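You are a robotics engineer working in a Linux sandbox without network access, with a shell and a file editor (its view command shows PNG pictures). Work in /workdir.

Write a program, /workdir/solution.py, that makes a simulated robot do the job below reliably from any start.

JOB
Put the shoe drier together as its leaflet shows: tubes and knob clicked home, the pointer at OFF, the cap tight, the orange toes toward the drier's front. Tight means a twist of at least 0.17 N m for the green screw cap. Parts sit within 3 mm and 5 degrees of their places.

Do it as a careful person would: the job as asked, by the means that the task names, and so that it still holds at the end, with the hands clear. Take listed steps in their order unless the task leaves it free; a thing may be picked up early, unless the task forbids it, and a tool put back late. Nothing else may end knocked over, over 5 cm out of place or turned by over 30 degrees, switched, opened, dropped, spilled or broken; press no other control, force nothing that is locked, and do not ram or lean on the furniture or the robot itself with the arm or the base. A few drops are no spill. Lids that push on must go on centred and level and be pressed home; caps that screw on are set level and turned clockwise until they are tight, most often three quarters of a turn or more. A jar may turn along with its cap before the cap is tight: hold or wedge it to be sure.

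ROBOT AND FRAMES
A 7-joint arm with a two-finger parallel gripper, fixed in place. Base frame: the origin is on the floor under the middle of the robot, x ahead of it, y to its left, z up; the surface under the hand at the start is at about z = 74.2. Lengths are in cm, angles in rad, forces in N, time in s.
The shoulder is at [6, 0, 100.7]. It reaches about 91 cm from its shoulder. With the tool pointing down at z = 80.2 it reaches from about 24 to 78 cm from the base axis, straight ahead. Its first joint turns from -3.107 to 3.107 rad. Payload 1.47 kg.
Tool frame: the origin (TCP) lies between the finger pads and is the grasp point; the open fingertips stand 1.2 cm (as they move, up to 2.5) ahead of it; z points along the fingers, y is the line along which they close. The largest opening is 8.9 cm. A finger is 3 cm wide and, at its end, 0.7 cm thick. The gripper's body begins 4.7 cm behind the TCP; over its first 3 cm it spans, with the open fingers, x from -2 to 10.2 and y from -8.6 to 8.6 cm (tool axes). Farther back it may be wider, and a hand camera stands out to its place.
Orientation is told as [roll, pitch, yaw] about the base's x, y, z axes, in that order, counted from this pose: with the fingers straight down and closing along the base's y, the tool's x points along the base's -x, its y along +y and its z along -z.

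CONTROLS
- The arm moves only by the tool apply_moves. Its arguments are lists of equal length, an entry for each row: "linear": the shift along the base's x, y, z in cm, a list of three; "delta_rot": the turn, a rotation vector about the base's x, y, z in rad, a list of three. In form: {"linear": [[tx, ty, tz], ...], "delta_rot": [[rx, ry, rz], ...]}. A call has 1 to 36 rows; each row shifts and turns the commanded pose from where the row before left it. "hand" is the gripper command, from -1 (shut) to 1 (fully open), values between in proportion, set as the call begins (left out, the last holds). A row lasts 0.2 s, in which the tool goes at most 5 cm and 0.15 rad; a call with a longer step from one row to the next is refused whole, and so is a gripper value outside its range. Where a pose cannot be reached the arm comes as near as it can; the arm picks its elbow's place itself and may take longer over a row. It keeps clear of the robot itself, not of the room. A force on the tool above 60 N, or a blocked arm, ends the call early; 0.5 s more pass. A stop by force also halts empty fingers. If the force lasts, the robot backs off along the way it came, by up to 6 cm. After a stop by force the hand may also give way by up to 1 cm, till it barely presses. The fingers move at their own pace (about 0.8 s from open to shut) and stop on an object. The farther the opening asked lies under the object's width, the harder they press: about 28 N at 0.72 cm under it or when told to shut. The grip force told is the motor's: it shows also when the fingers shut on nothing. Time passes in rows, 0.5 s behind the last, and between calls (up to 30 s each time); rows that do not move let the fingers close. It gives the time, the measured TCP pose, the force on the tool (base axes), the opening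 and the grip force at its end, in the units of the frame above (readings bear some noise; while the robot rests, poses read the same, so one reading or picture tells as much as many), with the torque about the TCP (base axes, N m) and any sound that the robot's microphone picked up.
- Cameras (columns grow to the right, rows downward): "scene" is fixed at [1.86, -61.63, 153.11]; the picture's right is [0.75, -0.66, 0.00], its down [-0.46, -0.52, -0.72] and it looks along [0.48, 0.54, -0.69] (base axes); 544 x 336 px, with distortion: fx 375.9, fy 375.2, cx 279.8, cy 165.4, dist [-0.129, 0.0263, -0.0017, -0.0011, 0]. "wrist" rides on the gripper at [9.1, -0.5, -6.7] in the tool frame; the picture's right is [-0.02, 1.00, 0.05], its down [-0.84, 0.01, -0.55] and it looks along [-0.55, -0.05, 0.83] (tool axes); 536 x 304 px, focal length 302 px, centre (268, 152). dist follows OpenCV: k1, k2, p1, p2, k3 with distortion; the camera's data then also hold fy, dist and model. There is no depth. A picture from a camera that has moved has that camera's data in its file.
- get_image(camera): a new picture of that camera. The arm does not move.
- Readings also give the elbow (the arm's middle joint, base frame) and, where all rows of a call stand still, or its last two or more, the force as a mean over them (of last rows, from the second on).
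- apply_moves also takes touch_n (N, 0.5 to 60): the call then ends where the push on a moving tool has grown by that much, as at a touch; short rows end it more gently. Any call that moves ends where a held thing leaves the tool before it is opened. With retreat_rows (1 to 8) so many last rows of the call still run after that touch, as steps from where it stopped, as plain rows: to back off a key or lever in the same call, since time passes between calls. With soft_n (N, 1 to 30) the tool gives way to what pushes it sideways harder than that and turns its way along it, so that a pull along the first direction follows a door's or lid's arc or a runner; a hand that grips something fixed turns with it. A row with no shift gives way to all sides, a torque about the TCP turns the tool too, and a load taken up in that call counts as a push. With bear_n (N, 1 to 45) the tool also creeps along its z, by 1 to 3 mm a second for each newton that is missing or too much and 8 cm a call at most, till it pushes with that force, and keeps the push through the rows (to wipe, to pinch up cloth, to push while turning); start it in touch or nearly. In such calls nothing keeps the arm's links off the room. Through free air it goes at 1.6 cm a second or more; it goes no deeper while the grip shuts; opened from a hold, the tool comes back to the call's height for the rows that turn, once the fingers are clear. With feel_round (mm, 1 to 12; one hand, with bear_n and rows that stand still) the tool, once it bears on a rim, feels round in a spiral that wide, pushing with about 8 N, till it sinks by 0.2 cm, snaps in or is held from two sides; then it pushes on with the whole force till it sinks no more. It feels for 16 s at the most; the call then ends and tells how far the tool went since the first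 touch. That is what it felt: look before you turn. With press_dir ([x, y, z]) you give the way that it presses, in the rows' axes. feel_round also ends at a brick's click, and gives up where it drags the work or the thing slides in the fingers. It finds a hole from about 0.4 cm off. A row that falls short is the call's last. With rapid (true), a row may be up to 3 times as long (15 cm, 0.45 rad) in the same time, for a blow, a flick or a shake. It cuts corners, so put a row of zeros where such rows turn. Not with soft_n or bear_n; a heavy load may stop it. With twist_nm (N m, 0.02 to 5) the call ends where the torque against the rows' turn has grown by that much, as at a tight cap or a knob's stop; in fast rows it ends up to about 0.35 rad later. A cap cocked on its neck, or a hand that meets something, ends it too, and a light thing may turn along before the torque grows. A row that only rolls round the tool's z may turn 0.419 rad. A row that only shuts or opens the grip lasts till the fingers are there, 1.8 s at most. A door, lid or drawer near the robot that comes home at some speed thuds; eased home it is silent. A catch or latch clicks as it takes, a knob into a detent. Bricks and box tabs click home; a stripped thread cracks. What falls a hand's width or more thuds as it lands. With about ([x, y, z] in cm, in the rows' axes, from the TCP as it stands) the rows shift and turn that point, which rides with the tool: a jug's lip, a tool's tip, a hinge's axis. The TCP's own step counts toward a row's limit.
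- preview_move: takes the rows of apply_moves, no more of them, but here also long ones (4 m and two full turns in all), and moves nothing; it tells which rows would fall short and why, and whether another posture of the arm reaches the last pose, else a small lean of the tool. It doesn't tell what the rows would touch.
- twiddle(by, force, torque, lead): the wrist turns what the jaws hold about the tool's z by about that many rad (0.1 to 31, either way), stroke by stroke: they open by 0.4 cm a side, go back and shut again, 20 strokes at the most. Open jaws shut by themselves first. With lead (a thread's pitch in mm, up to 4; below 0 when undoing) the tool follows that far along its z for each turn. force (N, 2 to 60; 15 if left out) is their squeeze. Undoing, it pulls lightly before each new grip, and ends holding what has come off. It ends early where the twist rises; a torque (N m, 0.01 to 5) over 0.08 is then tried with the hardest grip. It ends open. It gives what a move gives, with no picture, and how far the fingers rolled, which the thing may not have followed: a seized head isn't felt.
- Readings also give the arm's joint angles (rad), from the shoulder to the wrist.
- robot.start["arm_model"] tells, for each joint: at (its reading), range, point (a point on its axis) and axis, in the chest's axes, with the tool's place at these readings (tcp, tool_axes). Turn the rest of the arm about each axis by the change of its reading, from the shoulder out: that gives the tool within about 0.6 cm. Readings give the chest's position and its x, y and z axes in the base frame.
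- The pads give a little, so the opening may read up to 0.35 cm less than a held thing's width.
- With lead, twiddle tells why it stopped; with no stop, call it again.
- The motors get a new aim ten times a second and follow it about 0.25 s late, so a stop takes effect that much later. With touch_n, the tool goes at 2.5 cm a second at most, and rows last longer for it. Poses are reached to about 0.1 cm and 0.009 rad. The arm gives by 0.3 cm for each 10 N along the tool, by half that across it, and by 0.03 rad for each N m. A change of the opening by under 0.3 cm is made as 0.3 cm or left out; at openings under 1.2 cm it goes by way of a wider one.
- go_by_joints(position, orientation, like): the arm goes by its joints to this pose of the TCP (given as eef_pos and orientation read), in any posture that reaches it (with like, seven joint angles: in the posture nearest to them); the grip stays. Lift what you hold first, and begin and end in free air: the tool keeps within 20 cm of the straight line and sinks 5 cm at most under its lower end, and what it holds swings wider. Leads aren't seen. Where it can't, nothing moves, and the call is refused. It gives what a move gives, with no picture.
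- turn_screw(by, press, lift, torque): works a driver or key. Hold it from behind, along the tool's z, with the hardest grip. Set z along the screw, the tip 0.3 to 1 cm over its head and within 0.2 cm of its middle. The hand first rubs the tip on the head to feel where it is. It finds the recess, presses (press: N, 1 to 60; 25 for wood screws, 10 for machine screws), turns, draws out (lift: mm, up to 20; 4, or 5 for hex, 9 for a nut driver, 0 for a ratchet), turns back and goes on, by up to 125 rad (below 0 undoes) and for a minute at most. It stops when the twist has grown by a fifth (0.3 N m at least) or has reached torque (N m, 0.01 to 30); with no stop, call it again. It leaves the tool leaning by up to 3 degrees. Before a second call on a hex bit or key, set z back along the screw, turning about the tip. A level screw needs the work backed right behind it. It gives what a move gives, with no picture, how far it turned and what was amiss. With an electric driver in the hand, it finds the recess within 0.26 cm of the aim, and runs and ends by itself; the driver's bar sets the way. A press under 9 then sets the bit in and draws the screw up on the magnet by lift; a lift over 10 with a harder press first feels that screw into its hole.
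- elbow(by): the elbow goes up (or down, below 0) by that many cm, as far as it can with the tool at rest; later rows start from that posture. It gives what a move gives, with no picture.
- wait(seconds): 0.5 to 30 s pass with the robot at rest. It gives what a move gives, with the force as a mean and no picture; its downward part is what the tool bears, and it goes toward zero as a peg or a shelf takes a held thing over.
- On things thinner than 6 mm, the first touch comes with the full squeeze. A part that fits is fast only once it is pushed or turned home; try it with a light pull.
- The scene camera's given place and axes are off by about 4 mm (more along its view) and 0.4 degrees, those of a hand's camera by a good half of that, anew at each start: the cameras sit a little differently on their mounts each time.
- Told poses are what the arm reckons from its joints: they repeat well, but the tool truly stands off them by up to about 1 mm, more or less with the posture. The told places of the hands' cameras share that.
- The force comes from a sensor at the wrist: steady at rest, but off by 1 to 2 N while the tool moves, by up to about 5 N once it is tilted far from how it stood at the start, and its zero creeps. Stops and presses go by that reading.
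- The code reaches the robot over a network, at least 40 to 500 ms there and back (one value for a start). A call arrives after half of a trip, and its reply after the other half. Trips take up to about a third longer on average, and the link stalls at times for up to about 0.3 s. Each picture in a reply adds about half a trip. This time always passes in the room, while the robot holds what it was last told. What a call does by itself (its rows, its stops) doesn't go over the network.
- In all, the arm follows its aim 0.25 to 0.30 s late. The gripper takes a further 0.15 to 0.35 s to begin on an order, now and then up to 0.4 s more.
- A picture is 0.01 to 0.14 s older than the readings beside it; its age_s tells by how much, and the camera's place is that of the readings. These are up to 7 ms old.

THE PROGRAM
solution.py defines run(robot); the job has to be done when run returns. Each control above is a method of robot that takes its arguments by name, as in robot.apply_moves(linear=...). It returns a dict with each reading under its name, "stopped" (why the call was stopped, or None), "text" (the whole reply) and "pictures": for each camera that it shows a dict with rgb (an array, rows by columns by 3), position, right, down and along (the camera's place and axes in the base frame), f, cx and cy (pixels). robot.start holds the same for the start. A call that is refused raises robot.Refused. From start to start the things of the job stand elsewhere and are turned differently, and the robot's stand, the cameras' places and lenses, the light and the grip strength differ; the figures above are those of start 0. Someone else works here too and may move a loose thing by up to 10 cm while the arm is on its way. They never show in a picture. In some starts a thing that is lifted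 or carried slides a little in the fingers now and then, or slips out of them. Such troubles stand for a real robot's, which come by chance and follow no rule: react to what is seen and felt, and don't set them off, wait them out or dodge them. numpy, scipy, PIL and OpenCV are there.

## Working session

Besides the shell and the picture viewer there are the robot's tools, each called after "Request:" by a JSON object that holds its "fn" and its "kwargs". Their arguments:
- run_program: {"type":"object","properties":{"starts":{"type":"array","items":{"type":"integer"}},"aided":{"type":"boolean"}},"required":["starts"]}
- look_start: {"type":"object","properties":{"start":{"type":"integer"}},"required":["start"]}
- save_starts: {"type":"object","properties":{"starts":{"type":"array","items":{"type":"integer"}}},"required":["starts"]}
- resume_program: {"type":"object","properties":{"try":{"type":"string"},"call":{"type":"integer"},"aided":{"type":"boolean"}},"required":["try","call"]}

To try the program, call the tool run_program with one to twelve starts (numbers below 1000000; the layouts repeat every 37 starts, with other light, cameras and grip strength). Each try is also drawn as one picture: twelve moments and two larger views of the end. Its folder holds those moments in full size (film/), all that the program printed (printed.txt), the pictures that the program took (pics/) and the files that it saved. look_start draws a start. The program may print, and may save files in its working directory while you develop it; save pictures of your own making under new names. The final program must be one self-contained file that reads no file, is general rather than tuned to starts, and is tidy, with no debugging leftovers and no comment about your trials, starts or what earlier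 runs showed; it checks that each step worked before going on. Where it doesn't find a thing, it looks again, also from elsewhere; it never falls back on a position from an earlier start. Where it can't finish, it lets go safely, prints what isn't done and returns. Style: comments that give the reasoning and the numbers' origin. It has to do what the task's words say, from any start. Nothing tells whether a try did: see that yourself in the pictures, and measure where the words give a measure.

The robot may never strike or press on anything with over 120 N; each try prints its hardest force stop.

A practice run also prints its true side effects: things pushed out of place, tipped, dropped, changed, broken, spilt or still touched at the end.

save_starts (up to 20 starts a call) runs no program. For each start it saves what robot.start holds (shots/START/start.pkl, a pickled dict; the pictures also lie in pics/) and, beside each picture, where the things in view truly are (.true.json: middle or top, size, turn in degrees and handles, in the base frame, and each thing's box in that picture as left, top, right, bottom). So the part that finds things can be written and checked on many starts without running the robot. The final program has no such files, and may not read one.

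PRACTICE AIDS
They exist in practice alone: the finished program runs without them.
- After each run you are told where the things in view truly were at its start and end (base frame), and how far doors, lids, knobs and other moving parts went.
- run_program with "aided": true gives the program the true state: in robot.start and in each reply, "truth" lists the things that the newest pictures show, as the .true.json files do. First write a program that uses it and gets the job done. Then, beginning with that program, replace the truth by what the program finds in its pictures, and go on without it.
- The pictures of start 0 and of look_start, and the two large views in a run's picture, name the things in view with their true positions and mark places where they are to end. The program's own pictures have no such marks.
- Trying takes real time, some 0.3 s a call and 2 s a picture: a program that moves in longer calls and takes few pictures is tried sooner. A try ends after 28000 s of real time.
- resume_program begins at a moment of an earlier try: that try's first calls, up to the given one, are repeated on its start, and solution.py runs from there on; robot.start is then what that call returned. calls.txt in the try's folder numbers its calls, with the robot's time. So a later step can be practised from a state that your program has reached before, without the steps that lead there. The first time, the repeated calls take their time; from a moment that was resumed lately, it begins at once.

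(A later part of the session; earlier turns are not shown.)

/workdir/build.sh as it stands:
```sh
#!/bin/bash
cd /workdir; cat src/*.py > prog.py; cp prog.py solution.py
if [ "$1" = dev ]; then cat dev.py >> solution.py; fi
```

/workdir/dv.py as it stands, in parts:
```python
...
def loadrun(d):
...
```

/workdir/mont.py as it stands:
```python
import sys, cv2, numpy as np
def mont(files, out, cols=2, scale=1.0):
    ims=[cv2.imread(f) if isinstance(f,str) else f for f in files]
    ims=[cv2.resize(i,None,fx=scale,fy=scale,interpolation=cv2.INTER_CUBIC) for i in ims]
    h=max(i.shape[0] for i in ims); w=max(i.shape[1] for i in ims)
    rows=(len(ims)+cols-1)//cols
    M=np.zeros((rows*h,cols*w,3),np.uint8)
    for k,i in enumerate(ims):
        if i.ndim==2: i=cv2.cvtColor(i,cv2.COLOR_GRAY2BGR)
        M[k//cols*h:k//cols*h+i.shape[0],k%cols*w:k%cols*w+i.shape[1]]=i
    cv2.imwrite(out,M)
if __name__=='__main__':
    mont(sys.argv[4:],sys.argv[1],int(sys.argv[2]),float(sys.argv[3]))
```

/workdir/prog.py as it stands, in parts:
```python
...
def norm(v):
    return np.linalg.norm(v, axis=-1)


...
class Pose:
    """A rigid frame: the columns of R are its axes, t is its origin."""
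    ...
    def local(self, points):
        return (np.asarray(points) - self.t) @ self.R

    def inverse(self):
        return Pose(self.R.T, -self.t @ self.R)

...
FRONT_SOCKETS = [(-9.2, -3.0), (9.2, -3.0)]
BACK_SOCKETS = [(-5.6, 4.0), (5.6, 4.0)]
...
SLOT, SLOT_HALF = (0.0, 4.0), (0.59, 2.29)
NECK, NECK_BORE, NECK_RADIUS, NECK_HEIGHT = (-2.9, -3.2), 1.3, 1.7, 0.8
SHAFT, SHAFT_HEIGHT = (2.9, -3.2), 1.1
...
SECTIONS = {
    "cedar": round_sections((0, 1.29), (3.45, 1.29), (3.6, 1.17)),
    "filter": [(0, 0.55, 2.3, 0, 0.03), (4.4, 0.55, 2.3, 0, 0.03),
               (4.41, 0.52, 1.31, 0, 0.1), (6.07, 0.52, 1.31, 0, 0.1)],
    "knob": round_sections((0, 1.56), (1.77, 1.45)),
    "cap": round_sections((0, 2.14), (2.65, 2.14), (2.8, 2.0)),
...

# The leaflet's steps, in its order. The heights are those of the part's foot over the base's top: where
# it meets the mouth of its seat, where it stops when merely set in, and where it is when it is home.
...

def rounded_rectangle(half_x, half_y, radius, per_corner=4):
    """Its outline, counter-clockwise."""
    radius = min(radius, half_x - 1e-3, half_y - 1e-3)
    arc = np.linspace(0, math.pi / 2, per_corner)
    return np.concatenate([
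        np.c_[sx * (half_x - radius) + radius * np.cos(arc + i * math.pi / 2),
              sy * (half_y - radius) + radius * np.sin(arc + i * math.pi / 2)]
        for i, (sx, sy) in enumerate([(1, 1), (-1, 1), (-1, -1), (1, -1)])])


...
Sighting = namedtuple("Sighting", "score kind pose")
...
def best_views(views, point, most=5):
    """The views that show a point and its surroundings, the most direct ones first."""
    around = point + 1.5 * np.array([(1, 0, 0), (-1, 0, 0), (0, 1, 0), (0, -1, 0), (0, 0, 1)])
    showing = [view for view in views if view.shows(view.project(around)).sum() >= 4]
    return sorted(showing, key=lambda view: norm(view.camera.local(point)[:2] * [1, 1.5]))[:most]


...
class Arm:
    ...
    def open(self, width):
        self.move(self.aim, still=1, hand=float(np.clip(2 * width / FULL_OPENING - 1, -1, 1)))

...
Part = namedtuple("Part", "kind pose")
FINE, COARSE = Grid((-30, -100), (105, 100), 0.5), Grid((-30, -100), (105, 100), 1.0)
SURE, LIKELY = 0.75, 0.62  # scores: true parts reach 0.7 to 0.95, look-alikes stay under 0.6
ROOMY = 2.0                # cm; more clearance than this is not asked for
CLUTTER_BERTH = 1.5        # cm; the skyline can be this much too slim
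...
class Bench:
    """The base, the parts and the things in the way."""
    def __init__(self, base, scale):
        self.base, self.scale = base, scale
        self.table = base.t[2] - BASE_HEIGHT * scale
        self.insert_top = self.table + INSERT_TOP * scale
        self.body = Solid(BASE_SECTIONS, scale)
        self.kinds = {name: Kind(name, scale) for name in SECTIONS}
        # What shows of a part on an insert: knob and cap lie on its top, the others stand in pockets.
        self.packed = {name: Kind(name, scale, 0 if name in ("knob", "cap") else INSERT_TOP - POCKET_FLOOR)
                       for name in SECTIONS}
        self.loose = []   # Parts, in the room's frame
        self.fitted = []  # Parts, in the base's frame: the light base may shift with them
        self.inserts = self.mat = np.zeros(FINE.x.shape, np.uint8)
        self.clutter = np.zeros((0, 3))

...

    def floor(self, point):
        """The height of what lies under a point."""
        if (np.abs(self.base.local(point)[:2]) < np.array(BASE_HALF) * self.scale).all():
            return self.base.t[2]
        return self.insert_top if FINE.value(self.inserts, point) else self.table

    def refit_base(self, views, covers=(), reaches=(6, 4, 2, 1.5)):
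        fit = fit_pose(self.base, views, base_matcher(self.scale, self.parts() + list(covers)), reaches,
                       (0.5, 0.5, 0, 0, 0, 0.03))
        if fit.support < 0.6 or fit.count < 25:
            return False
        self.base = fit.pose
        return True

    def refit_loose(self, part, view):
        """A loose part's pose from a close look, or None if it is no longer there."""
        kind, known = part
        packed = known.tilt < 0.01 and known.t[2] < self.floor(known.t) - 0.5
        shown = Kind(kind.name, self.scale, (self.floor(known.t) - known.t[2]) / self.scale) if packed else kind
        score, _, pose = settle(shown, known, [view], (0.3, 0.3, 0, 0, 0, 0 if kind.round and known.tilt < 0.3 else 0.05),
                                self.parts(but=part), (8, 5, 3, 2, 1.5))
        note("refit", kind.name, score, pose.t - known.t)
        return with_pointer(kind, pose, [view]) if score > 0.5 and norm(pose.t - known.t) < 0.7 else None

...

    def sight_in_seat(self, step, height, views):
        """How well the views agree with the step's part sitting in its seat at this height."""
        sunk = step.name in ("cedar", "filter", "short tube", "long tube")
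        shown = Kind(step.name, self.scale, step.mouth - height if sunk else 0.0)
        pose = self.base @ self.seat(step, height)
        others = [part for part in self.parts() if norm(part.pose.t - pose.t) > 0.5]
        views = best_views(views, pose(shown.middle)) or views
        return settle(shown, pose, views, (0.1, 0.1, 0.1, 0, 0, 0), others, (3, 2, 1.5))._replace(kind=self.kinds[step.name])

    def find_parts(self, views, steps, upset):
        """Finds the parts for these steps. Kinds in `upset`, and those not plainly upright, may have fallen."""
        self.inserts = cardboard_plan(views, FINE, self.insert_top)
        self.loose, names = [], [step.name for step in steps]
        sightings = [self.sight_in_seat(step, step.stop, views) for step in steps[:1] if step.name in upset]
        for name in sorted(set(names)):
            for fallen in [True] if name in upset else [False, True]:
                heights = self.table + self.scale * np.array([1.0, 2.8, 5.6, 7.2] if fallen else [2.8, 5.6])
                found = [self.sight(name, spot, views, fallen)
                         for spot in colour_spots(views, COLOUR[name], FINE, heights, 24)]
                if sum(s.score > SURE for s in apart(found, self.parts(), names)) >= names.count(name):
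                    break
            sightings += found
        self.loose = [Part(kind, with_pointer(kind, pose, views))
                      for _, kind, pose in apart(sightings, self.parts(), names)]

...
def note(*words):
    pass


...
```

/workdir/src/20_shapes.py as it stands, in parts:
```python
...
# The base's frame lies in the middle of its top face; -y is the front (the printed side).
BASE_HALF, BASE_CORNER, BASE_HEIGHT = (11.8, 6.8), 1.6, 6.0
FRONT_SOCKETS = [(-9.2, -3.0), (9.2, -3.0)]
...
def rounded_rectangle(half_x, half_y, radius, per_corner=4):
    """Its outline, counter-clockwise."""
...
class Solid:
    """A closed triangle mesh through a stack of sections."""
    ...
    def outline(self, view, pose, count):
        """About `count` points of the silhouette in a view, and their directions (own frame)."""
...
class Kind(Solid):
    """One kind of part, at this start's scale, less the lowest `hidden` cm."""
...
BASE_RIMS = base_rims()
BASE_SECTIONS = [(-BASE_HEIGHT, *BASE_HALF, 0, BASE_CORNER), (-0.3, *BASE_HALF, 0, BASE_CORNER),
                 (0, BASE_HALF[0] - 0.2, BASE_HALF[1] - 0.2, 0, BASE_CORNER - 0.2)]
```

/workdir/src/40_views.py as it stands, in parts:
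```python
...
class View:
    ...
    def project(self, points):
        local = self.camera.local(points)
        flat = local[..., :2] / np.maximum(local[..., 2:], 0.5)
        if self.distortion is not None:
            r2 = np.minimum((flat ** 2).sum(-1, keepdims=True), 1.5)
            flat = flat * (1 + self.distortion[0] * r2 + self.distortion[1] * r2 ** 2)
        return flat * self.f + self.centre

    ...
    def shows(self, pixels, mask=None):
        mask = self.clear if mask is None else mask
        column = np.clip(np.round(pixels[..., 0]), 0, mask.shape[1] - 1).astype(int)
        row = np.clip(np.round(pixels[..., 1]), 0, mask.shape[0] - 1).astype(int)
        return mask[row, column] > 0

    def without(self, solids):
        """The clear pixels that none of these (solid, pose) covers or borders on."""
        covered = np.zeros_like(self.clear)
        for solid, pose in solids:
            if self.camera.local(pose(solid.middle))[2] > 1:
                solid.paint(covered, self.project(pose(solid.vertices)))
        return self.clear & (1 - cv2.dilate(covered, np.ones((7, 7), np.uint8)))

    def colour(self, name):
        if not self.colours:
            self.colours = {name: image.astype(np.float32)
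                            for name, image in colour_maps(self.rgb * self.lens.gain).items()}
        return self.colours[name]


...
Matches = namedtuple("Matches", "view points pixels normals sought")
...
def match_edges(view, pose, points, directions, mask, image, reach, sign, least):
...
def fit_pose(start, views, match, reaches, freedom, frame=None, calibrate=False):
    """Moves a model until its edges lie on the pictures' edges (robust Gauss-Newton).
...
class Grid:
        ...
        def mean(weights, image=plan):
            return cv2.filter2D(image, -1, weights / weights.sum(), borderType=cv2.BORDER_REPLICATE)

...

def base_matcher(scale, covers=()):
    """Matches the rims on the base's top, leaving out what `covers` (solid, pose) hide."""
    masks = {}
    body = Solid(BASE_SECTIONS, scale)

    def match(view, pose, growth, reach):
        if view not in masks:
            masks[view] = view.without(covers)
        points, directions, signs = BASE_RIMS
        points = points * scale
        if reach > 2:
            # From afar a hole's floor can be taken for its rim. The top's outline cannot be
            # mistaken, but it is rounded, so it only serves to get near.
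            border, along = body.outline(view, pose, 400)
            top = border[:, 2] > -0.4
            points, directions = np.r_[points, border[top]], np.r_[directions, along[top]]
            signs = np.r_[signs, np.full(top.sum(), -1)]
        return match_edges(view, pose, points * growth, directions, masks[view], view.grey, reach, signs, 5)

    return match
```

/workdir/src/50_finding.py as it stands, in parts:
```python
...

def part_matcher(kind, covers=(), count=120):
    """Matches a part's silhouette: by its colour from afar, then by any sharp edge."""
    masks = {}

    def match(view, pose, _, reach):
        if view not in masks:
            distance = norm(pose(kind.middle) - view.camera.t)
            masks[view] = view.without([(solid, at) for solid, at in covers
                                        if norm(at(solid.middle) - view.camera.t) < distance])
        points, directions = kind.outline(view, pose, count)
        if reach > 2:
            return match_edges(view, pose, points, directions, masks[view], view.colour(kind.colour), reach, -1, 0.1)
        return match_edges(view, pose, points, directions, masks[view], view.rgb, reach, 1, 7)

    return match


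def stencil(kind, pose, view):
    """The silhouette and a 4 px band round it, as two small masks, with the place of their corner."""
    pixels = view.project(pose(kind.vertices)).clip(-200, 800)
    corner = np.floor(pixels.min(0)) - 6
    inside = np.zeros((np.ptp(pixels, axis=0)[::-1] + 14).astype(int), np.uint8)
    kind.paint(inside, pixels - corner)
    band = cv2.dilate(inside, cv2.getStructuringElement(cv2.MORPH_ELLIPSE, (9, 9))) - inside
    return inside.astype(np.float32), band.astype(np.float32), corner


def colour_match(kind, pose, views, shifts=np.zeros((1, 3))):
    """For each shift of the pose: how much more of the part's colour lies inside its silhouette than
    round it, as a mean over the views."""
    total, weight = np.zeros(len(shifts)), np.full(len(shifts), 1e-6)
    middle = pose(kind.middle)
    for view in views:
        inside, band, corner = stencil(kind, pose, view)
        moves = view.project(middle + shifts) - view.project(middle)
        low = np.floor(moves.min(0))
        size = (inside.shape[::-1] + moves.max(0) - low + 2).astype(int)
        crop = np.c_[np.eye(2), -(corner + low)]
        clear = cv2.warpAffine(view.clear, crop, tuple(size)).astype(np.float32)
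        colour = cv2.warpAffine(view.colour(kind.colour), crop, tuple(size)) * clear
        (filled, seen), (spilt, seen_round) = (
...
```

View /workdir/v/a.png

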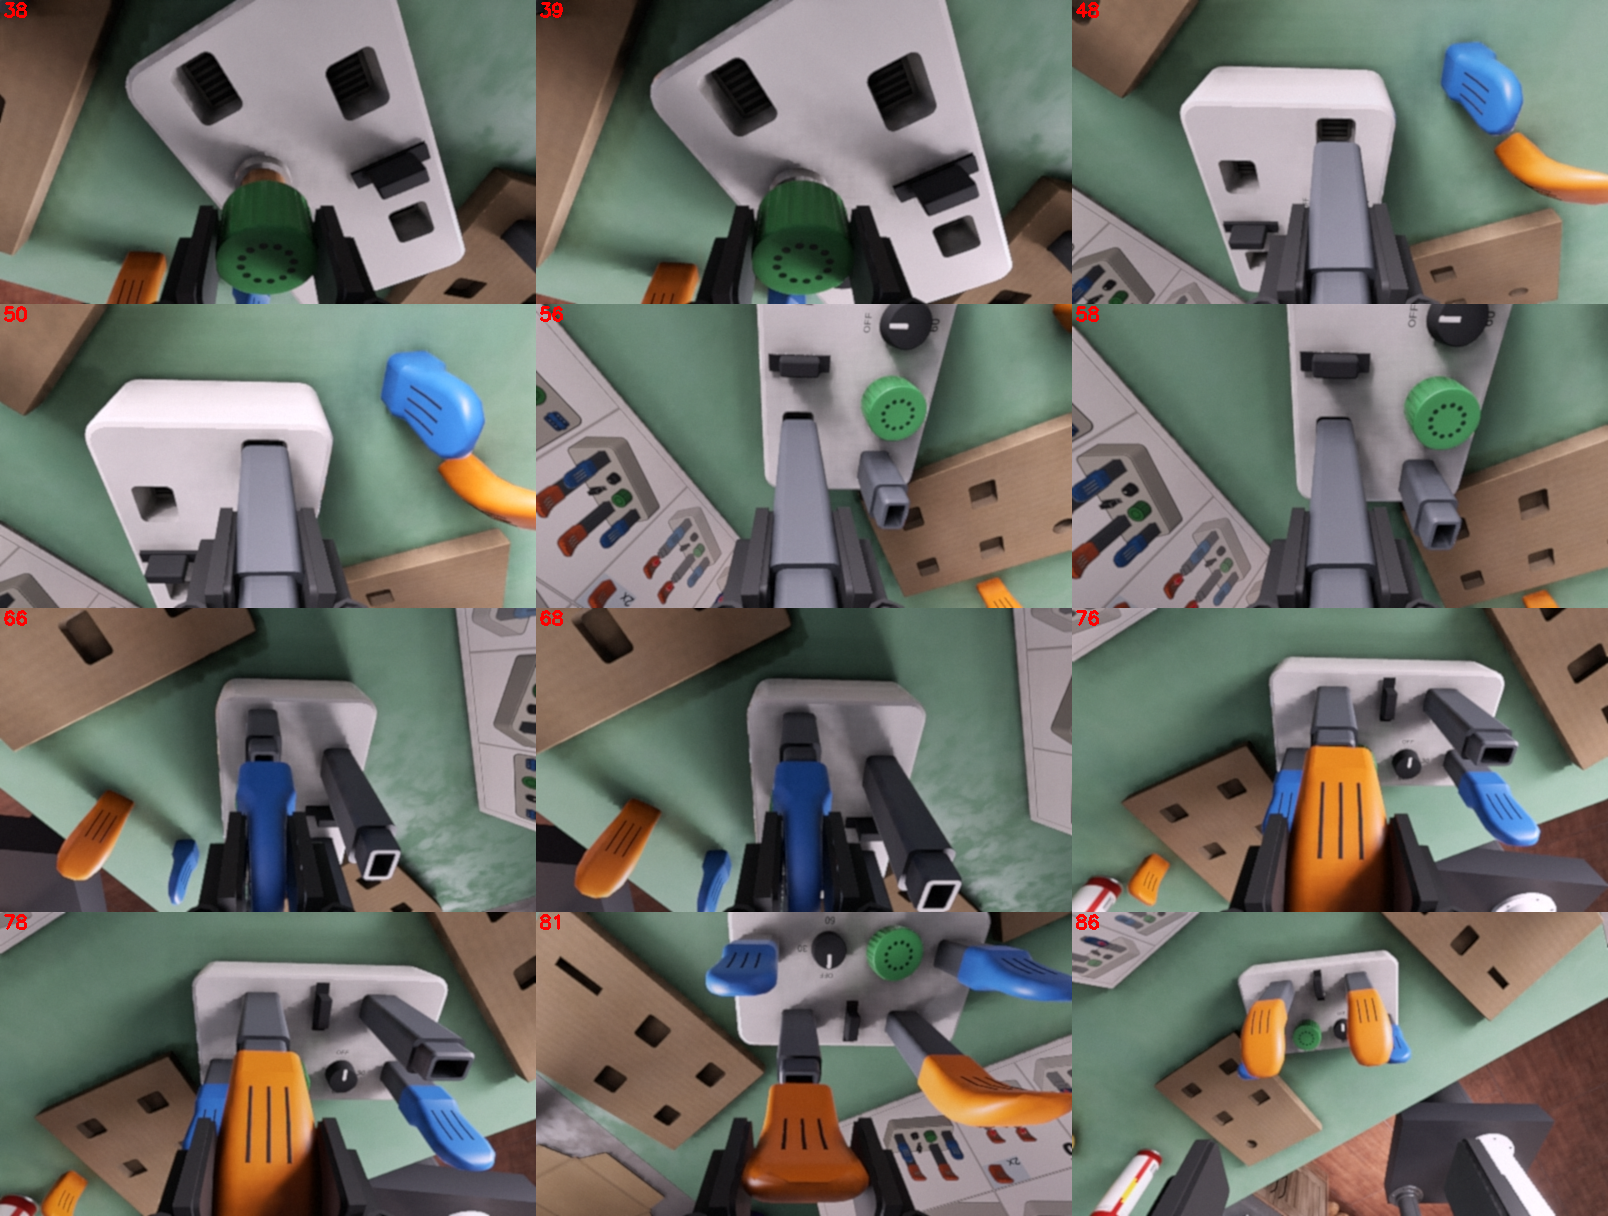

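```bash
cd /workdir && cat > t12.py <<'E'
from dv import *
from scipy.optimize import least_squares
# calibrate the base's outline against rim-fitted poses
data=[]
for d in ['010_start2','010_start13','010_start21','010_start6']:
    R=loadrun(d)
    b0=[r.base for r in R if r.base][0]
    for r in R[2:42]:
        if r.v.tool is None: continue
        base=r.base or b0
        parts=r.parts or [x.parts for x in R if x.parts][0]
        covers=list(parts)+([Part(r.held.kind,r.v.tool@r.held.pose)] if r.held else [])
        if r.v.shows(r.v.project(base(BASE_RIMS[0]*r.k))).mean()<0.5: continue
        fit=fit_pose(base,[r.v],base_matcher(r.k,covers),(6,4,2,1.5),(0.5,0.5,0,0,0,0.03))
        if fit.count<120 or fit.support<0.8: continue
        data.append((r.v,fit.pose,r.k,r.v.without(covers)))
print(len(data))
def sections(p):
    hx,hy,c,a,b,a2,b2,H=p
    return [(-H,hx-a2,hy-a2,0,c-a2),(-H+b2,hx,hy,0,c),(-b,hx,hy,0,c),(-0.3*b,hx-0.3*a,hy-0.3*a,0,c-0.3*a),(0,hx-a,hy-a,0,c-a)]
p=np.array([11.8,6.8,1.6,0.3,0.3,0.1,0.1,6.0])
for it in range(4):
    obs=[]
    for v,pose,k,mask in data:
        S=Solid(sections(p),k,8)
        pts,dirs=S.outline(v,pose,300)
        m=match_edges(v,pose,pts,dirs,mask,v.rgb,3 if it<2 else 2,1,10)
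        obs.append((v,pose,k,m))
    def res(q):
        out=[]
        for v,pose,k,m in obs:
            px=v.project(pose(Solid.__new__(Solid) and np.array([np.c_[rounded_rectangle(hx,hy,r,8),np.full(32,z)] for z,hx,hy,y,r in sections(q)]).reshape(-1,3)*k))
            out.append((px@m.normals.T).max(0)-(m.pixels*m.normals).sum(1))
        return np.r_[np.concatenate(out),(q-p)*3]
    s=least_squares(res,p,loss='cauchy',f_scale=0.5); p=s.x; r=res(p); print(p,np.median(np.abs(r)),np.mean(np.abs(r)<1.2))
E
python3 t12.py
```

```text
88
[11.989  6.976  1.689  0.422  0.26   0.123  0.147  5.748] 0.3428848711003383 0.8202641353693768
[12.022  7.008  1.634  0.359  0.359  0.123  0.137  5.641] 0.25202074314881884 0.956041729970627
[12.026  7.012  1.63   0.361  0.367  0.123  0.101  5.596] 0.2446520008666795 0.9808238636363636
[12.027  7.012  1.629  0.361  0.367  0.123  0.101  5.596] 0.24308373968399621 0.9810784761325014
```

```bash
cd /workdir && python3 - <<'E'
import re
def sub(f,a,b):
    s=open(f).read(); assert s.count(a)==1,(f,a,s.count(a)); open(f,'w').write(s.replace(a,b))
sub('src/20_shapes.py','BASE_HALF, BASE_CORNER, BASE_HEIGHT = (11.8, 6.8), 1.6, 6.0','BASE_HALF, BASE_CORNER, BASE_HEIGHT = (12.02, 7.01), 1.63, 6.0')
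sub('src/20_shapes.py','''BASE_SECTIONS = [(-BASE_HEIGHT, *BASE_HALF, 0, BASE_CORNER), (-0.3, *BASE_HALF, 0, BASE_CORNER),
                 (0, BASE_HALF[0] - 0.2, BASE_HALF[1] - 0.2, 0, BASE_CORNER - 0.2)]
''','''# The body stands on low feet, and its edges are rounded: (height, by how much it is narrower there).
BASE_SECTIONS = [(z, BASE_HALF[0] - less, BASE_HALF[1] - less, 0, BASE_CORNER - less)
                 for z, less in [(-5.6, 0.12), (-5.5, 0), (-0.37, 0), (-0.11, 0.11), (0, 0.36)]]
''')
s=open('src/40_views.py').read()
i=s.index('def base_matcher')
s=s[:i]+'''def part_matcher(kind, covers=(), count=120):
    """Matches a part's silhouette: by its colour from afar, then by any sharp edge."""
    masks = {}

    def match(view, pose, _, reach):
        if view not in masks:
            distance = norm(pose(kind.middle) - view.camera.t)
            masks[view] = view.without([(solid, at) for solid, at in covers
                                        if norm(at(solid.middle) - view.camera.t) < distance])
        points, directions = kind.outline(view, pose, count)
        if reach > 2:
            return match_edges(view, pose, points, directions, masks[view], view.colour(kind.colour), reach, -1, 0.1)
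        return match_edges(view, pose, points, directions, masks[view], view.rgb, reach, 1, 7)

    return match


def base_matcher(scale, fitted=(), covers=()):
    """Matches the rims on the base's top, its outline and the `fitted` (kind, pose in the base's frame),
    leaving out what `covers` (solid, pose) hide."""
    body, known = Solid(BASE_SECTIONS, scale, 6), {}

    def match(view, pose, growth, reach):
        if view not in known:
            placed = [(kind, pose @ at) for kind, at in fitted]
            known[view] = (view.without([*covers, *placed]),
                           [part_matcher(part[0], [*covers, *(other for other in placed if other is not part)], 50)
                            for part in placed])
        mask, matchers = known[view]
        points, directions, signs = BASE_RIMS
        border, along = body.outline(view, pose, 200)
        found = [match_edges(view, pose, points * scale * growth, directions, mask, view.grey, reach, signs, 5),
                 match_edges(view, pose, border * growth, along, mask, view.rgb, reach, 1, 8)]
        for (_, at), matcher in zip(fitted, matchers):
            matches = matcher(view, pose @ at, 1, reach)
            found.append(matches and matches._replace(points=at(matches.points)))
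        if not any(found):
            return None
        _, points, pixels, normals, sought = zip(*filter(None, found))
        return Matches(view, np.concatenate(points), np.concatenate(pixels), np.concatenate(normals), sum(sought))

    return match


'''
open('src/40_views.py','w').write(s)
s=open('src/50_finding.py').read()
i=s.index('def part_matcher'); j=s.index('def stencil')
open('src/50_finding.py','w').write(s[:i]+s[j:])
E
./build.sh; cat > t10.py <<'E'
from dv import *
def shown(kind,at,k):
    if kind.name in('cedar',): return Kind(kind.name,k,0.8-at.t[2]/k)
    return Kind(kind.name,k,max(0,-at.t[2]/k))
for d in sys.argv[1:]:
  R=loadrun(d); b0=[r.base for r in R if r.base][0]; out=[]
  for r in R[:95]:
    if r.base is None or r.v.tool is None: continue
    held=([Part(r.held.kind,r.v.tool@r.held.pose)] if r.held else [])
    onb=lambda p:(np.abs(r.base.local(p.pose.t)[:2])<[12,7]).all()
    loose=[p for p in r.parts if not onb(p)]; fitted=[(k,r.base.inverse()@p) for k,p in r.parts if onb(Part(k,p))]
    if any(k.name=='cap' for k,_ in fitted): fitted=[f for f in fitted if f[0].name!='cedar']
    fitted=[(shown(k,p,r.k),p) for k,p in fitted]
    if r.v.shows(r.v.project(r.base(BASE_RIMS[0]*r.k))).mean()<0.15: continue
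    t0=time.time()
    fit=fit_pose(r.base,[r.v],base_matcher(r.k,fitted,loose+held),(6,4,2,1.5),(0.5,0.5,0,0,0,0.03))
    T=[t for t in r.truth or [] if 'drier base' in t['name']]
    if not T: continue
    out.append('%d %s %.2f %d %s %.2f'%(r.i,r.held.kind.name[:3] if r.held else '-',fit.support,fit.count,np.round((fit.pose.t[:2]-T[0]['centre'][:2])*100).astype(int),np.degrees(fit.pose.yaw)-T[0]['yaw']))
  print(d,time.time()-t0); print(' | '.join(out))
E
python3 t10.py 010_start2 010_start13 010_start21
```

```text
010_start2 0.0738832950592041
22 ced 0.96 326 [-13  -7] 0.05 | 23 ced 0.91 273 [-9 -6] 0.06 | 24 ced 0.91 290 [-12  -8] 0.03 | 25 - 0.92 332 [-12  -8] 0.04 | 27 fil 0.93 336 [-3  0] 0.08 | 28 fil 0.96 314 [ 1 -1] 0.02 | 29 fil 0.98 332 [ 0 -3] 0.03 | 30 - 0.93 327 [ 3 -3] 0.04 | 32 kno 0.89 317 [ 2 -5] -0.02 | 33 kno 0.86 268 [ 3 -4] -0.01 | 34 kno 0.86 266 [ 2 -1] -0.02 | 35 - 0.89 340 [ 4 -4] -0.05 | 36 - 0.88 335 [ 4 -4] -0.04 | 38 cap 0.93 295 [-4  5] 0.13 | 39 cap 0.97 273 [-3  6] 0.12 | 40 cap 0.95 269 [-4  6] 0.14 | 41 - 0.92 351 [-6  4] 0.12 | 43 sho 0.98 176 [-6  6] 0.16 | 44 sho 0.99 146 [-8  3] 0.17 | 45 sho 0.98 161 [-7  4] 0.16 | 46 - 0.94 246 [-7  3] -0.07 | 48 sho 0.96 215 [  0 -12] -0.08 | 49 sho 0.94 161 [  1 -15] -0.08 | 50 sho 0.96 179 [ -2 -13] -0.07 | 51 sho 0.95 180 [ -1 -14] -0.05 | 52 sho 0.94 163 [  0 -11] -0.07 | 53 sho 0.95 175 [  1 -12] -0.11 | 54 - 0.94 258 [  1 -13] 0.01 | 56 lon 0.98 236 [-2 -6] -0.00 | 57 lon 0.90 201 [-4 -4] 0.00 | 58 lon 0.94 204 [ 0 -6] 0.02 | 59 - 0.94 232 [-3 -6] -0.14 | 61 lon 0.98 241 [ -3 -11] 0.25 | 62 lon 0.96 215 [  1 -11] 0.19 | 63 lon 0.97 221 [ -2 -10] 0.23 | 64 - 0.96 289 [  1 -12] -0.04 | 66 blu 0.94 149 [-8  5] -0.04 | 67 blu 0.96 138 [-10   7] -0.04 | 68 blu 0.95 143 [-8  7] -0.01 | 69 - 0.95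 250 [-9  4] 0.04 | 70 - 0.96 87 [ -4 -14] 0.10 | 71 blu 0.97 165 [  0 -12] -0.05 | 72 blu 0.98 146 [  3 -14] -0.07 | 73 blu 0.97 156 [  1 -14] -0.00 | 74 - 0.91 252 [  1 -11] 0.07 | 76 ora 0.95 326 [ 0 -2] 0.11 | 77 ora 0.94 314 [ 0 -2] 0.10 | 78 ora 0.96 325 [0 0] 0.08 | 79 - 0.91 357 [-1 -2] 0.12 | 81 ora 0.87 314 [-4 -9] -0.07 | 82 ora 0.87 290 [-4 -6] -0.13 | 83 ora 0.89 298 [-6 -7] -0.11 | 84 - 0.88 326 [-4 -7] -0.12 | 85 - 0.95 396 [-5 -8] 0.05 | 86 - 0.98 372 [-3 -7] 0.08 | 87 - 0.93 395 [-10  -1] 0.29 | 88 - 0.93 413 [-16  -3] 0.05 | 91 - 0.89 194 [ 2 -4] 0.27 | 92 - 0.97 184 [-2 -6] 0.11
010_start13 0.054079294204711914
22 ced 0.96 289 [-7  5] 0.11 | 23 ced 0.98 247 [-9  5] 0.10 | 24 ced 0.95 268 [-8  4] 0.11 | 25 - 0.91 288 [-7  5] 0.10 | 27 fil 0.99 355 [-7  9] 0.09 | 28 fil 0.99 332 [-6 11] 0.07 | 29 fil 0.99 338 [-8 10] 0.09 | 30 - 0.95 347 [-4  9] 0.08 | 32 kno 0.92 306 [-6  2] 0.04 | 33 kno 0.91 259 [-8  4] -0.01 | 34 kno 0.91 258 [-7  1] 0.04 | 35 - 0.92 335 [-5  3] 0.06 | 36 - 0.92 336 [-5  3] 0.09 | 37 - 0.89 339 [-6  3] 0.12 | 39 cap 0.94 259 [-6  5] 0.08 | 40 cap 0.98 219 [-7  2] 0.11 | 41 cap 0.98 229 [-9  3] 0.14 | 42 - 0.93 329 [-5  5] 0.11 | 44 sho 0.97 171 [-8  6] 0.05 | 45 sho 0.99 147 [-6  7] 0.12 | 46 sho 1.00 165 [-6  4] 0.07 | 47 - 0.96 261 [-8  6] 0.03 | 49 sho 1.00 179 [-3  9] 0.06 | 50 sho 0.97 150 [-1 10] -0.07 | 51 sho 0.98 163 [ 0 10] 0.02 | 52 - 0.98 250 [-2  9] 0.13 | 53 - 0.99 147 [-7  8] 0.17 | 54 lon 0.98 246 [-3 11] 0.17 | 55 lon 0.96 226 [-4 10] 0.20 | 56 lon 0.96 213 [-6  8] 0.17 | 57 - 0.98 258 [-5 11] 0.18 | 59 lon 0.99 239 [-3  7] 0.18 | 60 lon 1.00 227 [-1  8] 0.23 | 61 lon 0.99 232 [-1  7] 0.20 | 62 - 0.97 289 [-2  7] 0.10 | 64 blu 0.97 159 [-7 -1] 0.03 | 65 blu 0.98 142 [-8 -2] 0.03 | 66 blu 0.96 149 [-9 -6] 0.05 | 67 blu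 0.97 145 [-5 -2] 0.08 | 68 blu 0.99 145 [-5 -2] 0.08 | 69 blu 0.98 150 [-7 -4] 0.07 | 70 - 0.95 252 [-7 -1] 0.02 | 72 blu 0.97 262 [-8 -1] 0.06 | 73 blu 0.97 247 [-7 -2] 0.04 | 74 blu 0.96 257 [-7 -1] 0.03 | 75 blu 0.94 257 [-7 -2] 0.05 | 76 blu 0.97 255 [-6 -1] 0.01 | 77 blu 0.95 252 [-5 -2] 0.02 | 79 - 1.00 82 [-4 -3] -0.01 | 80 - 0.99 247 [-8  1] 0.08 | 81 - 0.99 246 [-3  0] 0.09 | 84 - 1.00 77 [-4  8] -0.03 | 85 - 0.98 317 [-2  0] 0.09 | 86 - 0.99 405 [-5  0] 0.02 | 87 - 0.99 307 [-4  0] -0.06 | 89 - 0.99 175 [-6  0] 0.10 | 90 - 0.95 320 [-8  4] 0.12 | 91 - 0.98 372 [-3  0] 0.01 | 92 - 0.98 272 [-4  4] 0.01
010_start21 0.04478955268859863
22 ced 0.99 337 [-9  0] 0.22 | 23 ced 0.99 305 [-10   1] 0.24 | 24 ced 0.96 314 [-11  -1] 0.22 | 25 - 0.93 353 [-10   1] 0.22 | 27 fil 0.98 358 [-5  4] 0.23 | 28 fil 0.98 337 [-8  3] 0.25 | 29 fil 0.99 338 [-9  2] 0.26 | 30 fil 0.99 337 [-6  4] 0.24 | 31 fil 0.99 338 [-7  3] 0.24 | 32 fil 0.99 342 [-7  1] 0.25 | 35 - 1.00 188 [-5  3] 0.15 | 36 - 0.96 195 [-4  3] 0.22 | 40 - 1.00 265 [-4  0] 0.34 | 41 - 0.98 467 [-5  2] 0.24 | 42 - 0.98 262 [-5 -1] 0.27 | 44 - 1.00 334 [-5  6] 0.29 | 45 - 1.00 475 [-3  2] 0.17 | 46 - 1.00 474 [-5  1] 0.12 | 47 - 1.00 388 [-12   0] 0.16 | 49 fil 0.99 363 [-6  2] 0.26 | 50 fil 0.99 336 [-8  4] 0.23 | 51 fil 0.99 344 [-5  3] 0.27 | 52 - 0.97 342 [-4  2] 0.28 | 54 kno 0.91 225 [-6  3] 0.19 | 55 kno 0.81 197 [-5  1] 0.18 | 56 kno 0.77 180 [-6  2] 0.17 | 57 - 0.84 254 [-4 -1] 0.16 | 58 - 0.86 261 [-3 -2] 0.16 | 60 cap 0.96 298 [-9  3] 0.24 | 61 cap 0.98 277 [-8  0] 0.22 | 62 cap 0.98 271 [-8  1] 0.20 | 63 - 0.91 332 [-10   0] 0.27 | 64 - 0.99 166 [-6 -5] 0.32 | 65 sho 1.00 178 [-9  2] 0.35 | 66 sho 1.00 152 [-7  2] 0.45 | 67 sho 1.00 168 [-10   2] 0.40 | 68 - 0.96 291 [-11   0] 0.29 | 70 sho 0.97 177 [-1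  2] 0.15 | 71 sho 0.97 152 [-3  7] 0.10 | 72 sho 1.00 167 [0 4] 0.12 | 73 - 0.94 261 [-2  1] 0.26 | 75 lon 0.97 229 [-8  3] 0.37 | 76 lon 0.95 209 [-7  2] 0.38 | 77 lon 0.93 199 [-7 -1] 0.34 | 78 - 0.96 231 [-8  3] 0.25 | 79 - 1.00 165 [-3  1] 0.18 | 80 lon 1.00 248 [-5 -1] 0.34 | 81 lon 1.00 227 [-3  0] 0.41 | 82 lon 0.97 228 [-2  1] 0.39 | 83 - 0.98 307 [-3 -1] 0.33 | 84 - 0.99 101 [-10  -2] 0.06 | 85 blu 0.98 152 [-10  -3] 0.12 | 86 blu 0.99 143 [-10  -1] 0.11 | 87 blu 1.00 156 [-10  -4] 0.18 | 88 - 0.97 267 [-10   1] 0.19 | 90 blu 1.00 168 [-2  1] 0.37 | 91 blu 1.00 153 [-3  2] 0.25 | 92 blu 1.00 163 [-4 -1] 0.32 | 93 - 0.95 260 [-5  1] 0.35
```

```bash
cd /workdir && awk '/^  233 /,/^  270 /' runs/010_start2/trace.txt | cut -c1-200 | sed -E 's/ j7=.*ez=[0-9.]+//; s/apply //; s/t=[0-9.]+ //' | cut -c1-165
```

```text
  233 {} p=[41.68, 30.1, 87.79] o=[0.0, -0.124, 1.712] F=[0.3, 0.1, 0.1] mF=[0.3, 0.26, 0.02] T=[-0.01, 0.03, 0.01] w=2.48  
  234 look[50]
# base True [-0.017  0.033  0.   ] -0.002
  235 {} p=[41.76, 30.04, 87.68] o=[0.0, -0.124, 1.712] F=[0.3, 0.1, 0.1] mF=None T=[-0.01, 0.04, 0.01] w=2.48  
  236 {'touch_n': 6} p=[41.8, 30.08, 87.23] o=[0.0, -0.122, 1.712] F=[0.1, -0.1, 0.5] mF=None T=[-0.04, 0.04, 0.01] w=2.48 stopped in row 5: the force on the tool ch
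# sink 0.120 2.128 [ 0.069 -0.108  0.112]
  237 {} p=[41.8, 30.09, 87.24] o=[0.002, -0.124, 1.712] F=[-1.3, -1.2, 4.1] mF=[-1.35, -1.31, 4.08] T=[-0.04, 0.1, 0.03] w=2.48  
  238 {} p=[41.79, 30.09, 87.23] o=[-0.002, -0.124, 1.71] F=[-1.7, -2.7, 7.3] mF=[-1.75, -2.78, 7.34] T=[-0.07, 0.08, 0.02] w=2.48  
  239 {'touch_n': 6} p=[41.81, 30.07, 87.24] o=[0.002, -0.124, 1.712] F=[0.2, -0.3, 1.0] mF=None T=[-0.02, 0.1, 0.02] w=2.48 stopped in row 3: the force on the tool 
# sink 0.109 2.128 [ 0.066 -0.103  0.102]
  240 {} p=[41.76, 30.09, 87.2] o=[-0.002, -0.124, 1.712] F=[-0.3, -1.8, 5.1] mF=[-0.43, -1.82, 5.01] T=[-0.02, 0.12, 0.02] w=2.48  
  241 {} p=[41.77, 30.09, 87.2] o=[0.0, -0.126, 1.712] F=[-2.0, -2.6, 8.0] mF=[-2.08, -2.68, 8.0] T=[-0.03, 0.2, 0.04] w=2.48  
  242 {'touch_n': 6} p=[41.77, 30.08, 87.2] o=[0.0, -0.124, 1.712] F=[0.4, -0.1, 0.8] mF=None T=[-0.02, 0.08, 0.02] w=2.48 stopped in row 3: the force on the tool ch
# sink 0.149 2.128 [ 0.056 -0.078  0.144]
  243 {} p=[41.77, 30.07, 87.2] o=[0.002, -0.124, 1.712] F=[-1.0, -1.3, 4.2] mF=[-0.95, -1.18, 4.25] T=[-0.02, 0.14, 0.04] w=2.48  
  244 {} p=[41.77, 30.06, 87.19] o=[0.0, -0.127, 1.714] F=[-1.5, -0.6, 7.3] mF=[-1.6, -0.74, 7.11] T=[-0.09, 0.22, 0.05] w=2.48  
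  245 {} p=[41.68, 30.01, 87.92] o=[0.0, -0.124, 1.712] F=[0.5, 0.2, 0.0] mF=None T=[-0.01, 0.07, 0.01] w=2.48  
  246 {} p=[41.82, 29.95, 87.68] o=[0.0, -0.124, 1.712] F=[0.4, 0.1, 0.1] mF=None T=[-0.01, 0.05, 0.0] w=2.48  
  247 {'touch_n': 6} p=[41.88, 29.92, 87.32] o=[0.0, -0.124, 1.712] F=[0.6, 0.2, 0.5] mF=None T=[-0.03, 0.07, 0.01] w=2.48 stopped in row 5: the force on the tool ch
# sink 0.029 2.128 [ 0.214 -0.164  0.003]
  248 {} p=[41.72, 29.93, 87.85] o=[0.0, -0.124, 1.712] F=[0.4, 0.2, -0.2] mF=None T=[-0.02, 0.05, 0.0] w=2.48  
  249 {} p=[41.78, 30.31, 87.76] o=[0.0, -0.124, 1.712] F=[0.5, 0.3, 0.1] mF=None T=[-0.03, 0.05, 0.01] w=2.48  
  250 {'touch_n': 6} p=[41.78, 30.25, 87.27] o=[0.002, -0.124, 1.712] F=[0.2, 0.1, 0.4] mF=None T=[-0.07, 0.08, 0.02] w=2.48 stopped in row 5: the force on the tool 
# sink 0.079 2.128 [-0.118 -0.099  0.095]
  251 {} p=[41.77, 30.26, 87.27] o=[-0.002, -0.124, 1.71] F=[0.5, -1.3, 3.4] mF=[0.44, -1.31, 3.44] T=[-0.08, 0.09, 0.02] w=2.48  
  252 {} p=[41.79, 30.25, 87.27] o=[0.0, -0.124, 1.712] F=[-2.2, -2.4, 7.7] mF=[-2.17, -2.4, 7.6] T=[-0.07, 0.15, 0.03] w=2.48  
  253 {'touch_n': 6} p=[41.77, 30.25, 87.26] o=[0.0, -0.122, 1.712] F=[0.1, 0.1, 0.9] mF=None T=[-0.06, 0.07, 0.01] w=2.48 stopped in row 3: the force on the tool ch
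# sink 0.090 2.128 [-0.106 -0.102  0.103]
  254 {} p=[41.77, 30.25, 87.26] o=[-0.002, -0.124, 1.71] F=[0.8, -1.1, 3.7] mF=[0.56, -1.19, 3.66] T=[-0.1, 0.11, 0.02] w=2.48  
  255 {} p=[41.79, 30.24, 87.26] o=[0.0, -0.126, 1.712] F=[-2.2, -2.3, 7.8] mF=[-2.11, -2.31, 7.78] T=[-0.08, 0.16, 0.04] w=2.48  
  256 {'touch_n': 6} p=[41.77, 30.23, 87.24] o=[0.0, -0.122, 1.712] F=[0.2, -0.1, 0.7] mF=None T=[-0.07, 0.05, 0.01] w=2.48 stopped in row 3: the force on the tool c
# sink 0.110 2.128 [-0.083 -0.099  0.121]
  257 {} p=[41.79, 30.23, 87.25] o=[0.0, -0.124, 1.712] F=[-1.0, -1.1, 4.0] mF=[-1.04, -1.13, 4.06] T=[-0.07, 0.11, 0.02] w=2.48  
  258 {} p=[41.77, 30.22, 87.24] o=[-0.002, -0.124, 1.71] F=[-1.4, -2.6, 7.3] mF=[-1.46, -2.64, 7.36] T=[-0.11, 0.1, 0.02] w=2.48  
  259 {} p=[41.71, 30.22, 87.86] o=[0.0, -0.124, 1.712] F=[0.5, 0.3, -0.1] mF=None T=[-0.03, 0.06, 0.01] w=2.48  
  260 {} p=[41.78, 29.52, 88.58] o=[0.0, -0.124, 1.712] F=[0.5, 0.5, -0.1] mF=None T=[-0.06, 0.06, 0.01] w=2.48  
  261 look[51]
# base True [ 0.007 -0.005 -0.   ] -0.001
  262 {'touch_n': 3} p=[41.81, 29.48, 87.86] o=[-0.004, -0.131, 1.712] F=[0.4, 0.3, 0.1] mF=None T=[-0.03, 0.05, 0.0] w=2.48  
  263 look[52]
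# base True [-0.002  0.045 -0.   ] 0.002
  264 {'touch_n': 2.5} p=[41.78, 29.5, 87.34] o=[-0.004, -0.131, 1.712] F=[0.3, 0.4, 0.6] mF=None T=[-0.07, 0.03, 0.01] w=2.48 stopped in row 9: the force on the too
# touch -0.008
  265 {} p=[41.73, 29.47, 88.08] o=[-0.004, -0.131, 1.712] F=[0.3, 0.2, 0.0] mF=None T=[-0.02, 0.04, 0.01] w=2.48  
# held [np.float64(0.95), np.float64(0.91)] [-0.005  0.     0.   ] [ 0.    -0.002 -0.   ]
  266 {} p=[41.77, 30.11, 87.8] o=[0.0, -0.124, 1.712] F=[0.4, 0.4, 0.1] mF=[0.55, 0.55, 0.09] T=[-0.06, 0.05, 0.01] w=2.48  
  267 look[53]
# base True [ 0.031 -0.023 -0.   ] -0.004
  268 {} p=[41.67, 30.15, 87.69] o=[0.0, -0.124, 1.712] F=[0.2, 0.4, 0.1] mF=None T=[-0.05, 0.01, 0.01] w=2.48  
  269 {'touch_n': 6} p=[41.71, 30.13, 85.21] o=[0.0, -0.124, 1.712] F=[0.3, 0.2, 0.9] mF=None T=[-0.04, 0.02, 0.01] w=2.48 stopped in row 15: the force on the tool c
# sink 2.132 2.128 [ 0.258 -0.01   2.116]
  270 {'hand': -0.21797752808988768} p=[41.71, 30.13, 85.2] o=[0.0, -0.124, 1.712] F=[0.3, 0.4, 0.1] mF=[0.22, 0.38, 0.3] T=[-0.05, 0.02, 0.01] w=3.45  
```

```bash
cd /workdir && cat > ed.py <<'E'
def sub(f,a,b):
    f='src/'+f+'.py'; s=open(f).read(); assert s.count(a)==1,(f,a,s.count(a)); open(f,'w').write(s.replace(a,b))
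def between(f,a,b,new):
    f='src/'+f+'.py'; s=open(f).read(); assert s.count(a)==1,(f,a,s.count(a)); i=s.index(a); j=s.index(b,i+1) if b else len(s); open(f,'w').write(s[:i]+new+s[j:])
E
python3 - <<'E'
from ed import *
between('20_shapes',"# The leaflet's steps","def rounded_rectangle",'''# The leaflet's steps, in its order. The heights are those of the part's foot over the base's top: where it
# stands if set down a little off its seat (the cap: on the cedar block), where it meets the seat's mouth,
# where it stops when merely set in, and where it is when it is home.
Step = namedtuple("Step", "name place rim mouth stop home")
STEPS = ([Step("cedar", NECK, NECK_HEIGHT, NECK_HEIGHT, -1.4, -1.4), Step("filter", SLOT, 0.0, 0.0, -4.0, -4.0),
          Step("knob", SHAFT, SHAFT_HEIGHT, SHAFT_HEIGHT, 0.2, 0.05), Step("cap", NECK, 2.2, NECK_HEIGHT, 0.48, 0.0)]
         + [Step("short tube", place, 0.0, 0.0, -2.25, -2.4) for place in FRONT_SOCKETS]
         + [Step("long tube", place, 0.0, 0.0, -2.25, -2.4) for place in BACK_SOCKETS]
         + [Step("blue nozzle", place, 6.6, 6.6, 5.0, 5.0) for place in FRONT_SOCKETS]
         + [Step("orange nozzle", place, 11.6, 11.6, 10.0, 10.0) for place in BACK_SOCKETS])


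''')
between('70_bench',"        self.loose = []   # Parts","    def floor",'''        # What shows of a part that is sunk into the base.
        self.seated = {step.name: Kind(step.name, scale, step.mouth - step.stop if step.stop < 0 else 0)
                       for step in STEPS}
        self.loose = []   # Parts
        self.fitted = {}  # step: the height of its part, from the moment it is set in
        self.inserts = self.mat = np.zeros(FINE.x.shape, np.uint8)
        self.clutter = np.zeros((0, 3))

    def seat(self, step, height):
        """The pose, in the base's frame, of the step's part with its foot at this height."""
        return Pose(np.eye(3), self.scale * np.r_[step.place, height])

    def fitted_part(self, step):
        return Part(self.kinds[step.name], self.base @ self.seat(step, self.fitted[step]))

    def parts(self, but=None):
        """All the parts but a loose one or a step's."""
        return ([part for part in self.loose if part is not but]
                + [self.fitted_part(step) for step in self.fitted if step is not but])

''')
between('70_bench',"    def refit_base","    def refit_loose",'''    def fit_base(self, guess, views, covers=(), reaches=(6, 4, 2, 1.5)):
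        """The Fit of the base with all that is on it. The cedar block is no help: the cap comes over it."""
        fitted = [(self.seated[step.name], self.seat(step, height)) for step, height in self.fitted.items()]
        hiding = [*self.loose, *covers, *((kind, guess @ at) for kind, at in fitted if kind.name == "cedar")]
        matcher = base_matcher(self.scale, [part for part in fitted if part[0].name != "cedar"], hiding)
        return fit_pose(guess, views, matcher, reaches, (0.5, 0.5, 0, 0, 0, 0.05))

    def refit_base(self, views, covers=()):
        """Brings the base's pose up to date, and tells whether it was found near the old one."""
        for reaches in ((6, 4, 2, 1.5), (24, 16, 12, 8, 6, 4, 2, 1.5)):
            fit = self.fit_base(self.base, views, covers, reaches)
            note("base", fit.support, fit.count, (fit.pose.t - self.base.t)[:2], fit.pose.yaw - self.base.yaw)
            if fit.support > CONFIRMED and fit.count > 50:
                self.base = fit.pose
                return True
        return False

''')
between('70_bench',"    def sight_in_seat","    def find_parts",'''    def sight_in_seat(self, step, height, views):
        """A Sighting of the step's part in its seat at this height; the score is the share of its edges that show."""
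        shown, pose = self.seated[step.name], self.base @ self.seat(step, height)
        fit = fit_pose(pose, best_views(views, pose(shown.middle)) or views, part_matcher(shown, self.parts(but=step)),
                       (2, 2, 1.5), (0.05, 0.05, 0.1, 0, 0, 0))
        note("in seat", step.name, fit.support, fit.count, fit.pose.t - pose.t)
        return Sighting(fit.support, self.kinds[step.name], fit.pose)

''')
sub('70_bench',"ROOMY = 2.0 ","CONFIRMED = 0.6            # share of a model's edges that show; over 0.75 at the right pose, under 0.45 elsewhere\nROOMY = 2.0 ")
E
./build.sh; cat > t13.py <<'E'
from dv import *
import prog
for d in sys.argv[1:]:
  R=loadrun(d); out={}
  for r in R[:125]:
    if r.base is None or r.v.tool is None or r.held: continue
    if r.v.shows(r.v.project(r.base(BASE_RIMS[0]*r.k))).mean()<0.3: continue
    b=Bench(r.base,r.k)
    for s in STEPS:
        if any(k.name==s.name and norm(r.base.local(p.t)[:2]-np.array(s.place)*r.k)<0.5 for k,p in r.parts): b.fitted[s]=s.home
    if not b.fitted: continue
    last=list(b.fitted)[-1]; fresh=R[r.i-1].held is not None
    if fresh: b.fitted[last]=last.stop
    if not b.refit_base([r.v]): print('nobase',r.i); continue
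    for s in STEPS:
        if s.name=='cedar' and STEPS[3] in b.fitted: continue
        if not best_views([r.v],(b.base@b.seat(s,s.stop))(b.seated[s.name].middle)) and not(fresh and s==last): continue
        N=[]; prog.note=lambda *w:N.append(w)
        sc=b.sight_in_seat(s,b.fitted.get(s,s.stop),[r.v]).score
        n=N[-1][3]
        if n/max(sc,1e-3)<15 and not(fresh and s==last): continue
        out.setdefault((s.name,'fresh' if fresh and s==last else s in b.fitted),[]).append(round(sc,2))
  print(d)
  for n in SECTIONS: print(' ',n,'fresh',np.array(out.get((n,'fresh'),[])),'there',np.sort(out.get((n,True),[]))[:5],'absent',np.sort(out.get((n,False),[]))[-5:])
E
python3 t13.py 010_start2 010_start13 010_start21
```

```text
010_start2
  cedar fresh [0.96] there [0.96 0.97] absent []
  filter fresh [0.89] there [0.61 0.64 0.87 0.95 0.97] absent []
  knob fresh [1.] there [0.98 0.99 0.99 0.99 0.99] absent [0.09]
  cap fresh [0.78] there [0.9  0.91 0.92 0.94 0.94] absent [0.38 0.43 0.48]
  short tube fresh [0.93 0.93] there [0.8  0.81 0.86 0.88 0.89] absent [0.36 0.38 0.43 0.43]
  long tube fresh [0.86 0.87] there [0.44 0.62 0.77 0.79 0.81] absent [0.25 0.31 0.31 0.32]
  blue nozzle fresh [0.89 0.98] there [0.72 0.86 0.88 0.89 0.89] absent [0.11 0.19 0.24 0.31 0.31]
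  orange nozzle fresh [0.78 0.81] there [0.63 0.77 0.78 0.78 0.79] absent [0.19 0.24 0.41]
010_start13
  cedar fresh [0.96] there [0.97 0.97 0.98] absent []
  filter fresh [0.73] there [0.96 0.97 0.97 0.98 0.99] absent []
  knob fresh [0.98] there [0.96 0.96 0.97 0.97 0.99] absent []
  cap fresh [1.] there [0.93 0.97 0.97 0.97 0.97] absent [0.25 0.28 0.32 0.43]
  short tube fresh [0.93 0.94] there [0.83 0.86 0.93 0.93 0.93] absent [0.35 0.37]
  long tube fresh [0.96 1.  ] there [0.85 0.88 0.89 0.93 0.95] absent [0.38 0.4  0.49 0.51 0.59]
  blue nozzle fresh [0.88] there [0.94 0.98 0.98 0.99 0.99] absent [0.57 0.6  0.65 0.68 0.72]
  orange nozzle fresh [] there [] absent [0.54 0.54 0.57 0.59 0.67]
010_start21
  cedar fresh [0.94] there [0.94 0.96 0.97 0.99 0.99] absent []
  filter fresh [0.72] there [0.67 0.8  0.81 0.97 0.99] absent [0.51 0.87 0.94 0.96 0.99]
  knob fresh [0.98] there [0.99 0.99 0.99 1.   1.  ] absent [0.08 0.1  0.12 0.22 0.3 ]
  cap fresh [0.96] there [0.93 0.96 0.98 0.98 0.99] absent [0.31 0.33 0.34 0.4  0.41]
  short tube fresh [0.96 0.99] there [0.9  0.96 0.97 1.   1.  ] absent [0.59 0.6  0.61 0.63 0.63]
  long tube fresh [1.   0.97] there [0.88 0.91 0.93 0.95 0.96] absent [0.48 0.49 0.52 0.54 0.66]
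  blue nozzle fresh [0.97 0.95] there [0.85 0.96 0.96 0.97 0.98] absent [0.36 0.36 0.4  0.5  0.52]
  orange nozzle fresh [0.88] there [0.94 0.94 0.98 0.99] absent [0.38 0.46 0.47 0.53 0.67]
```

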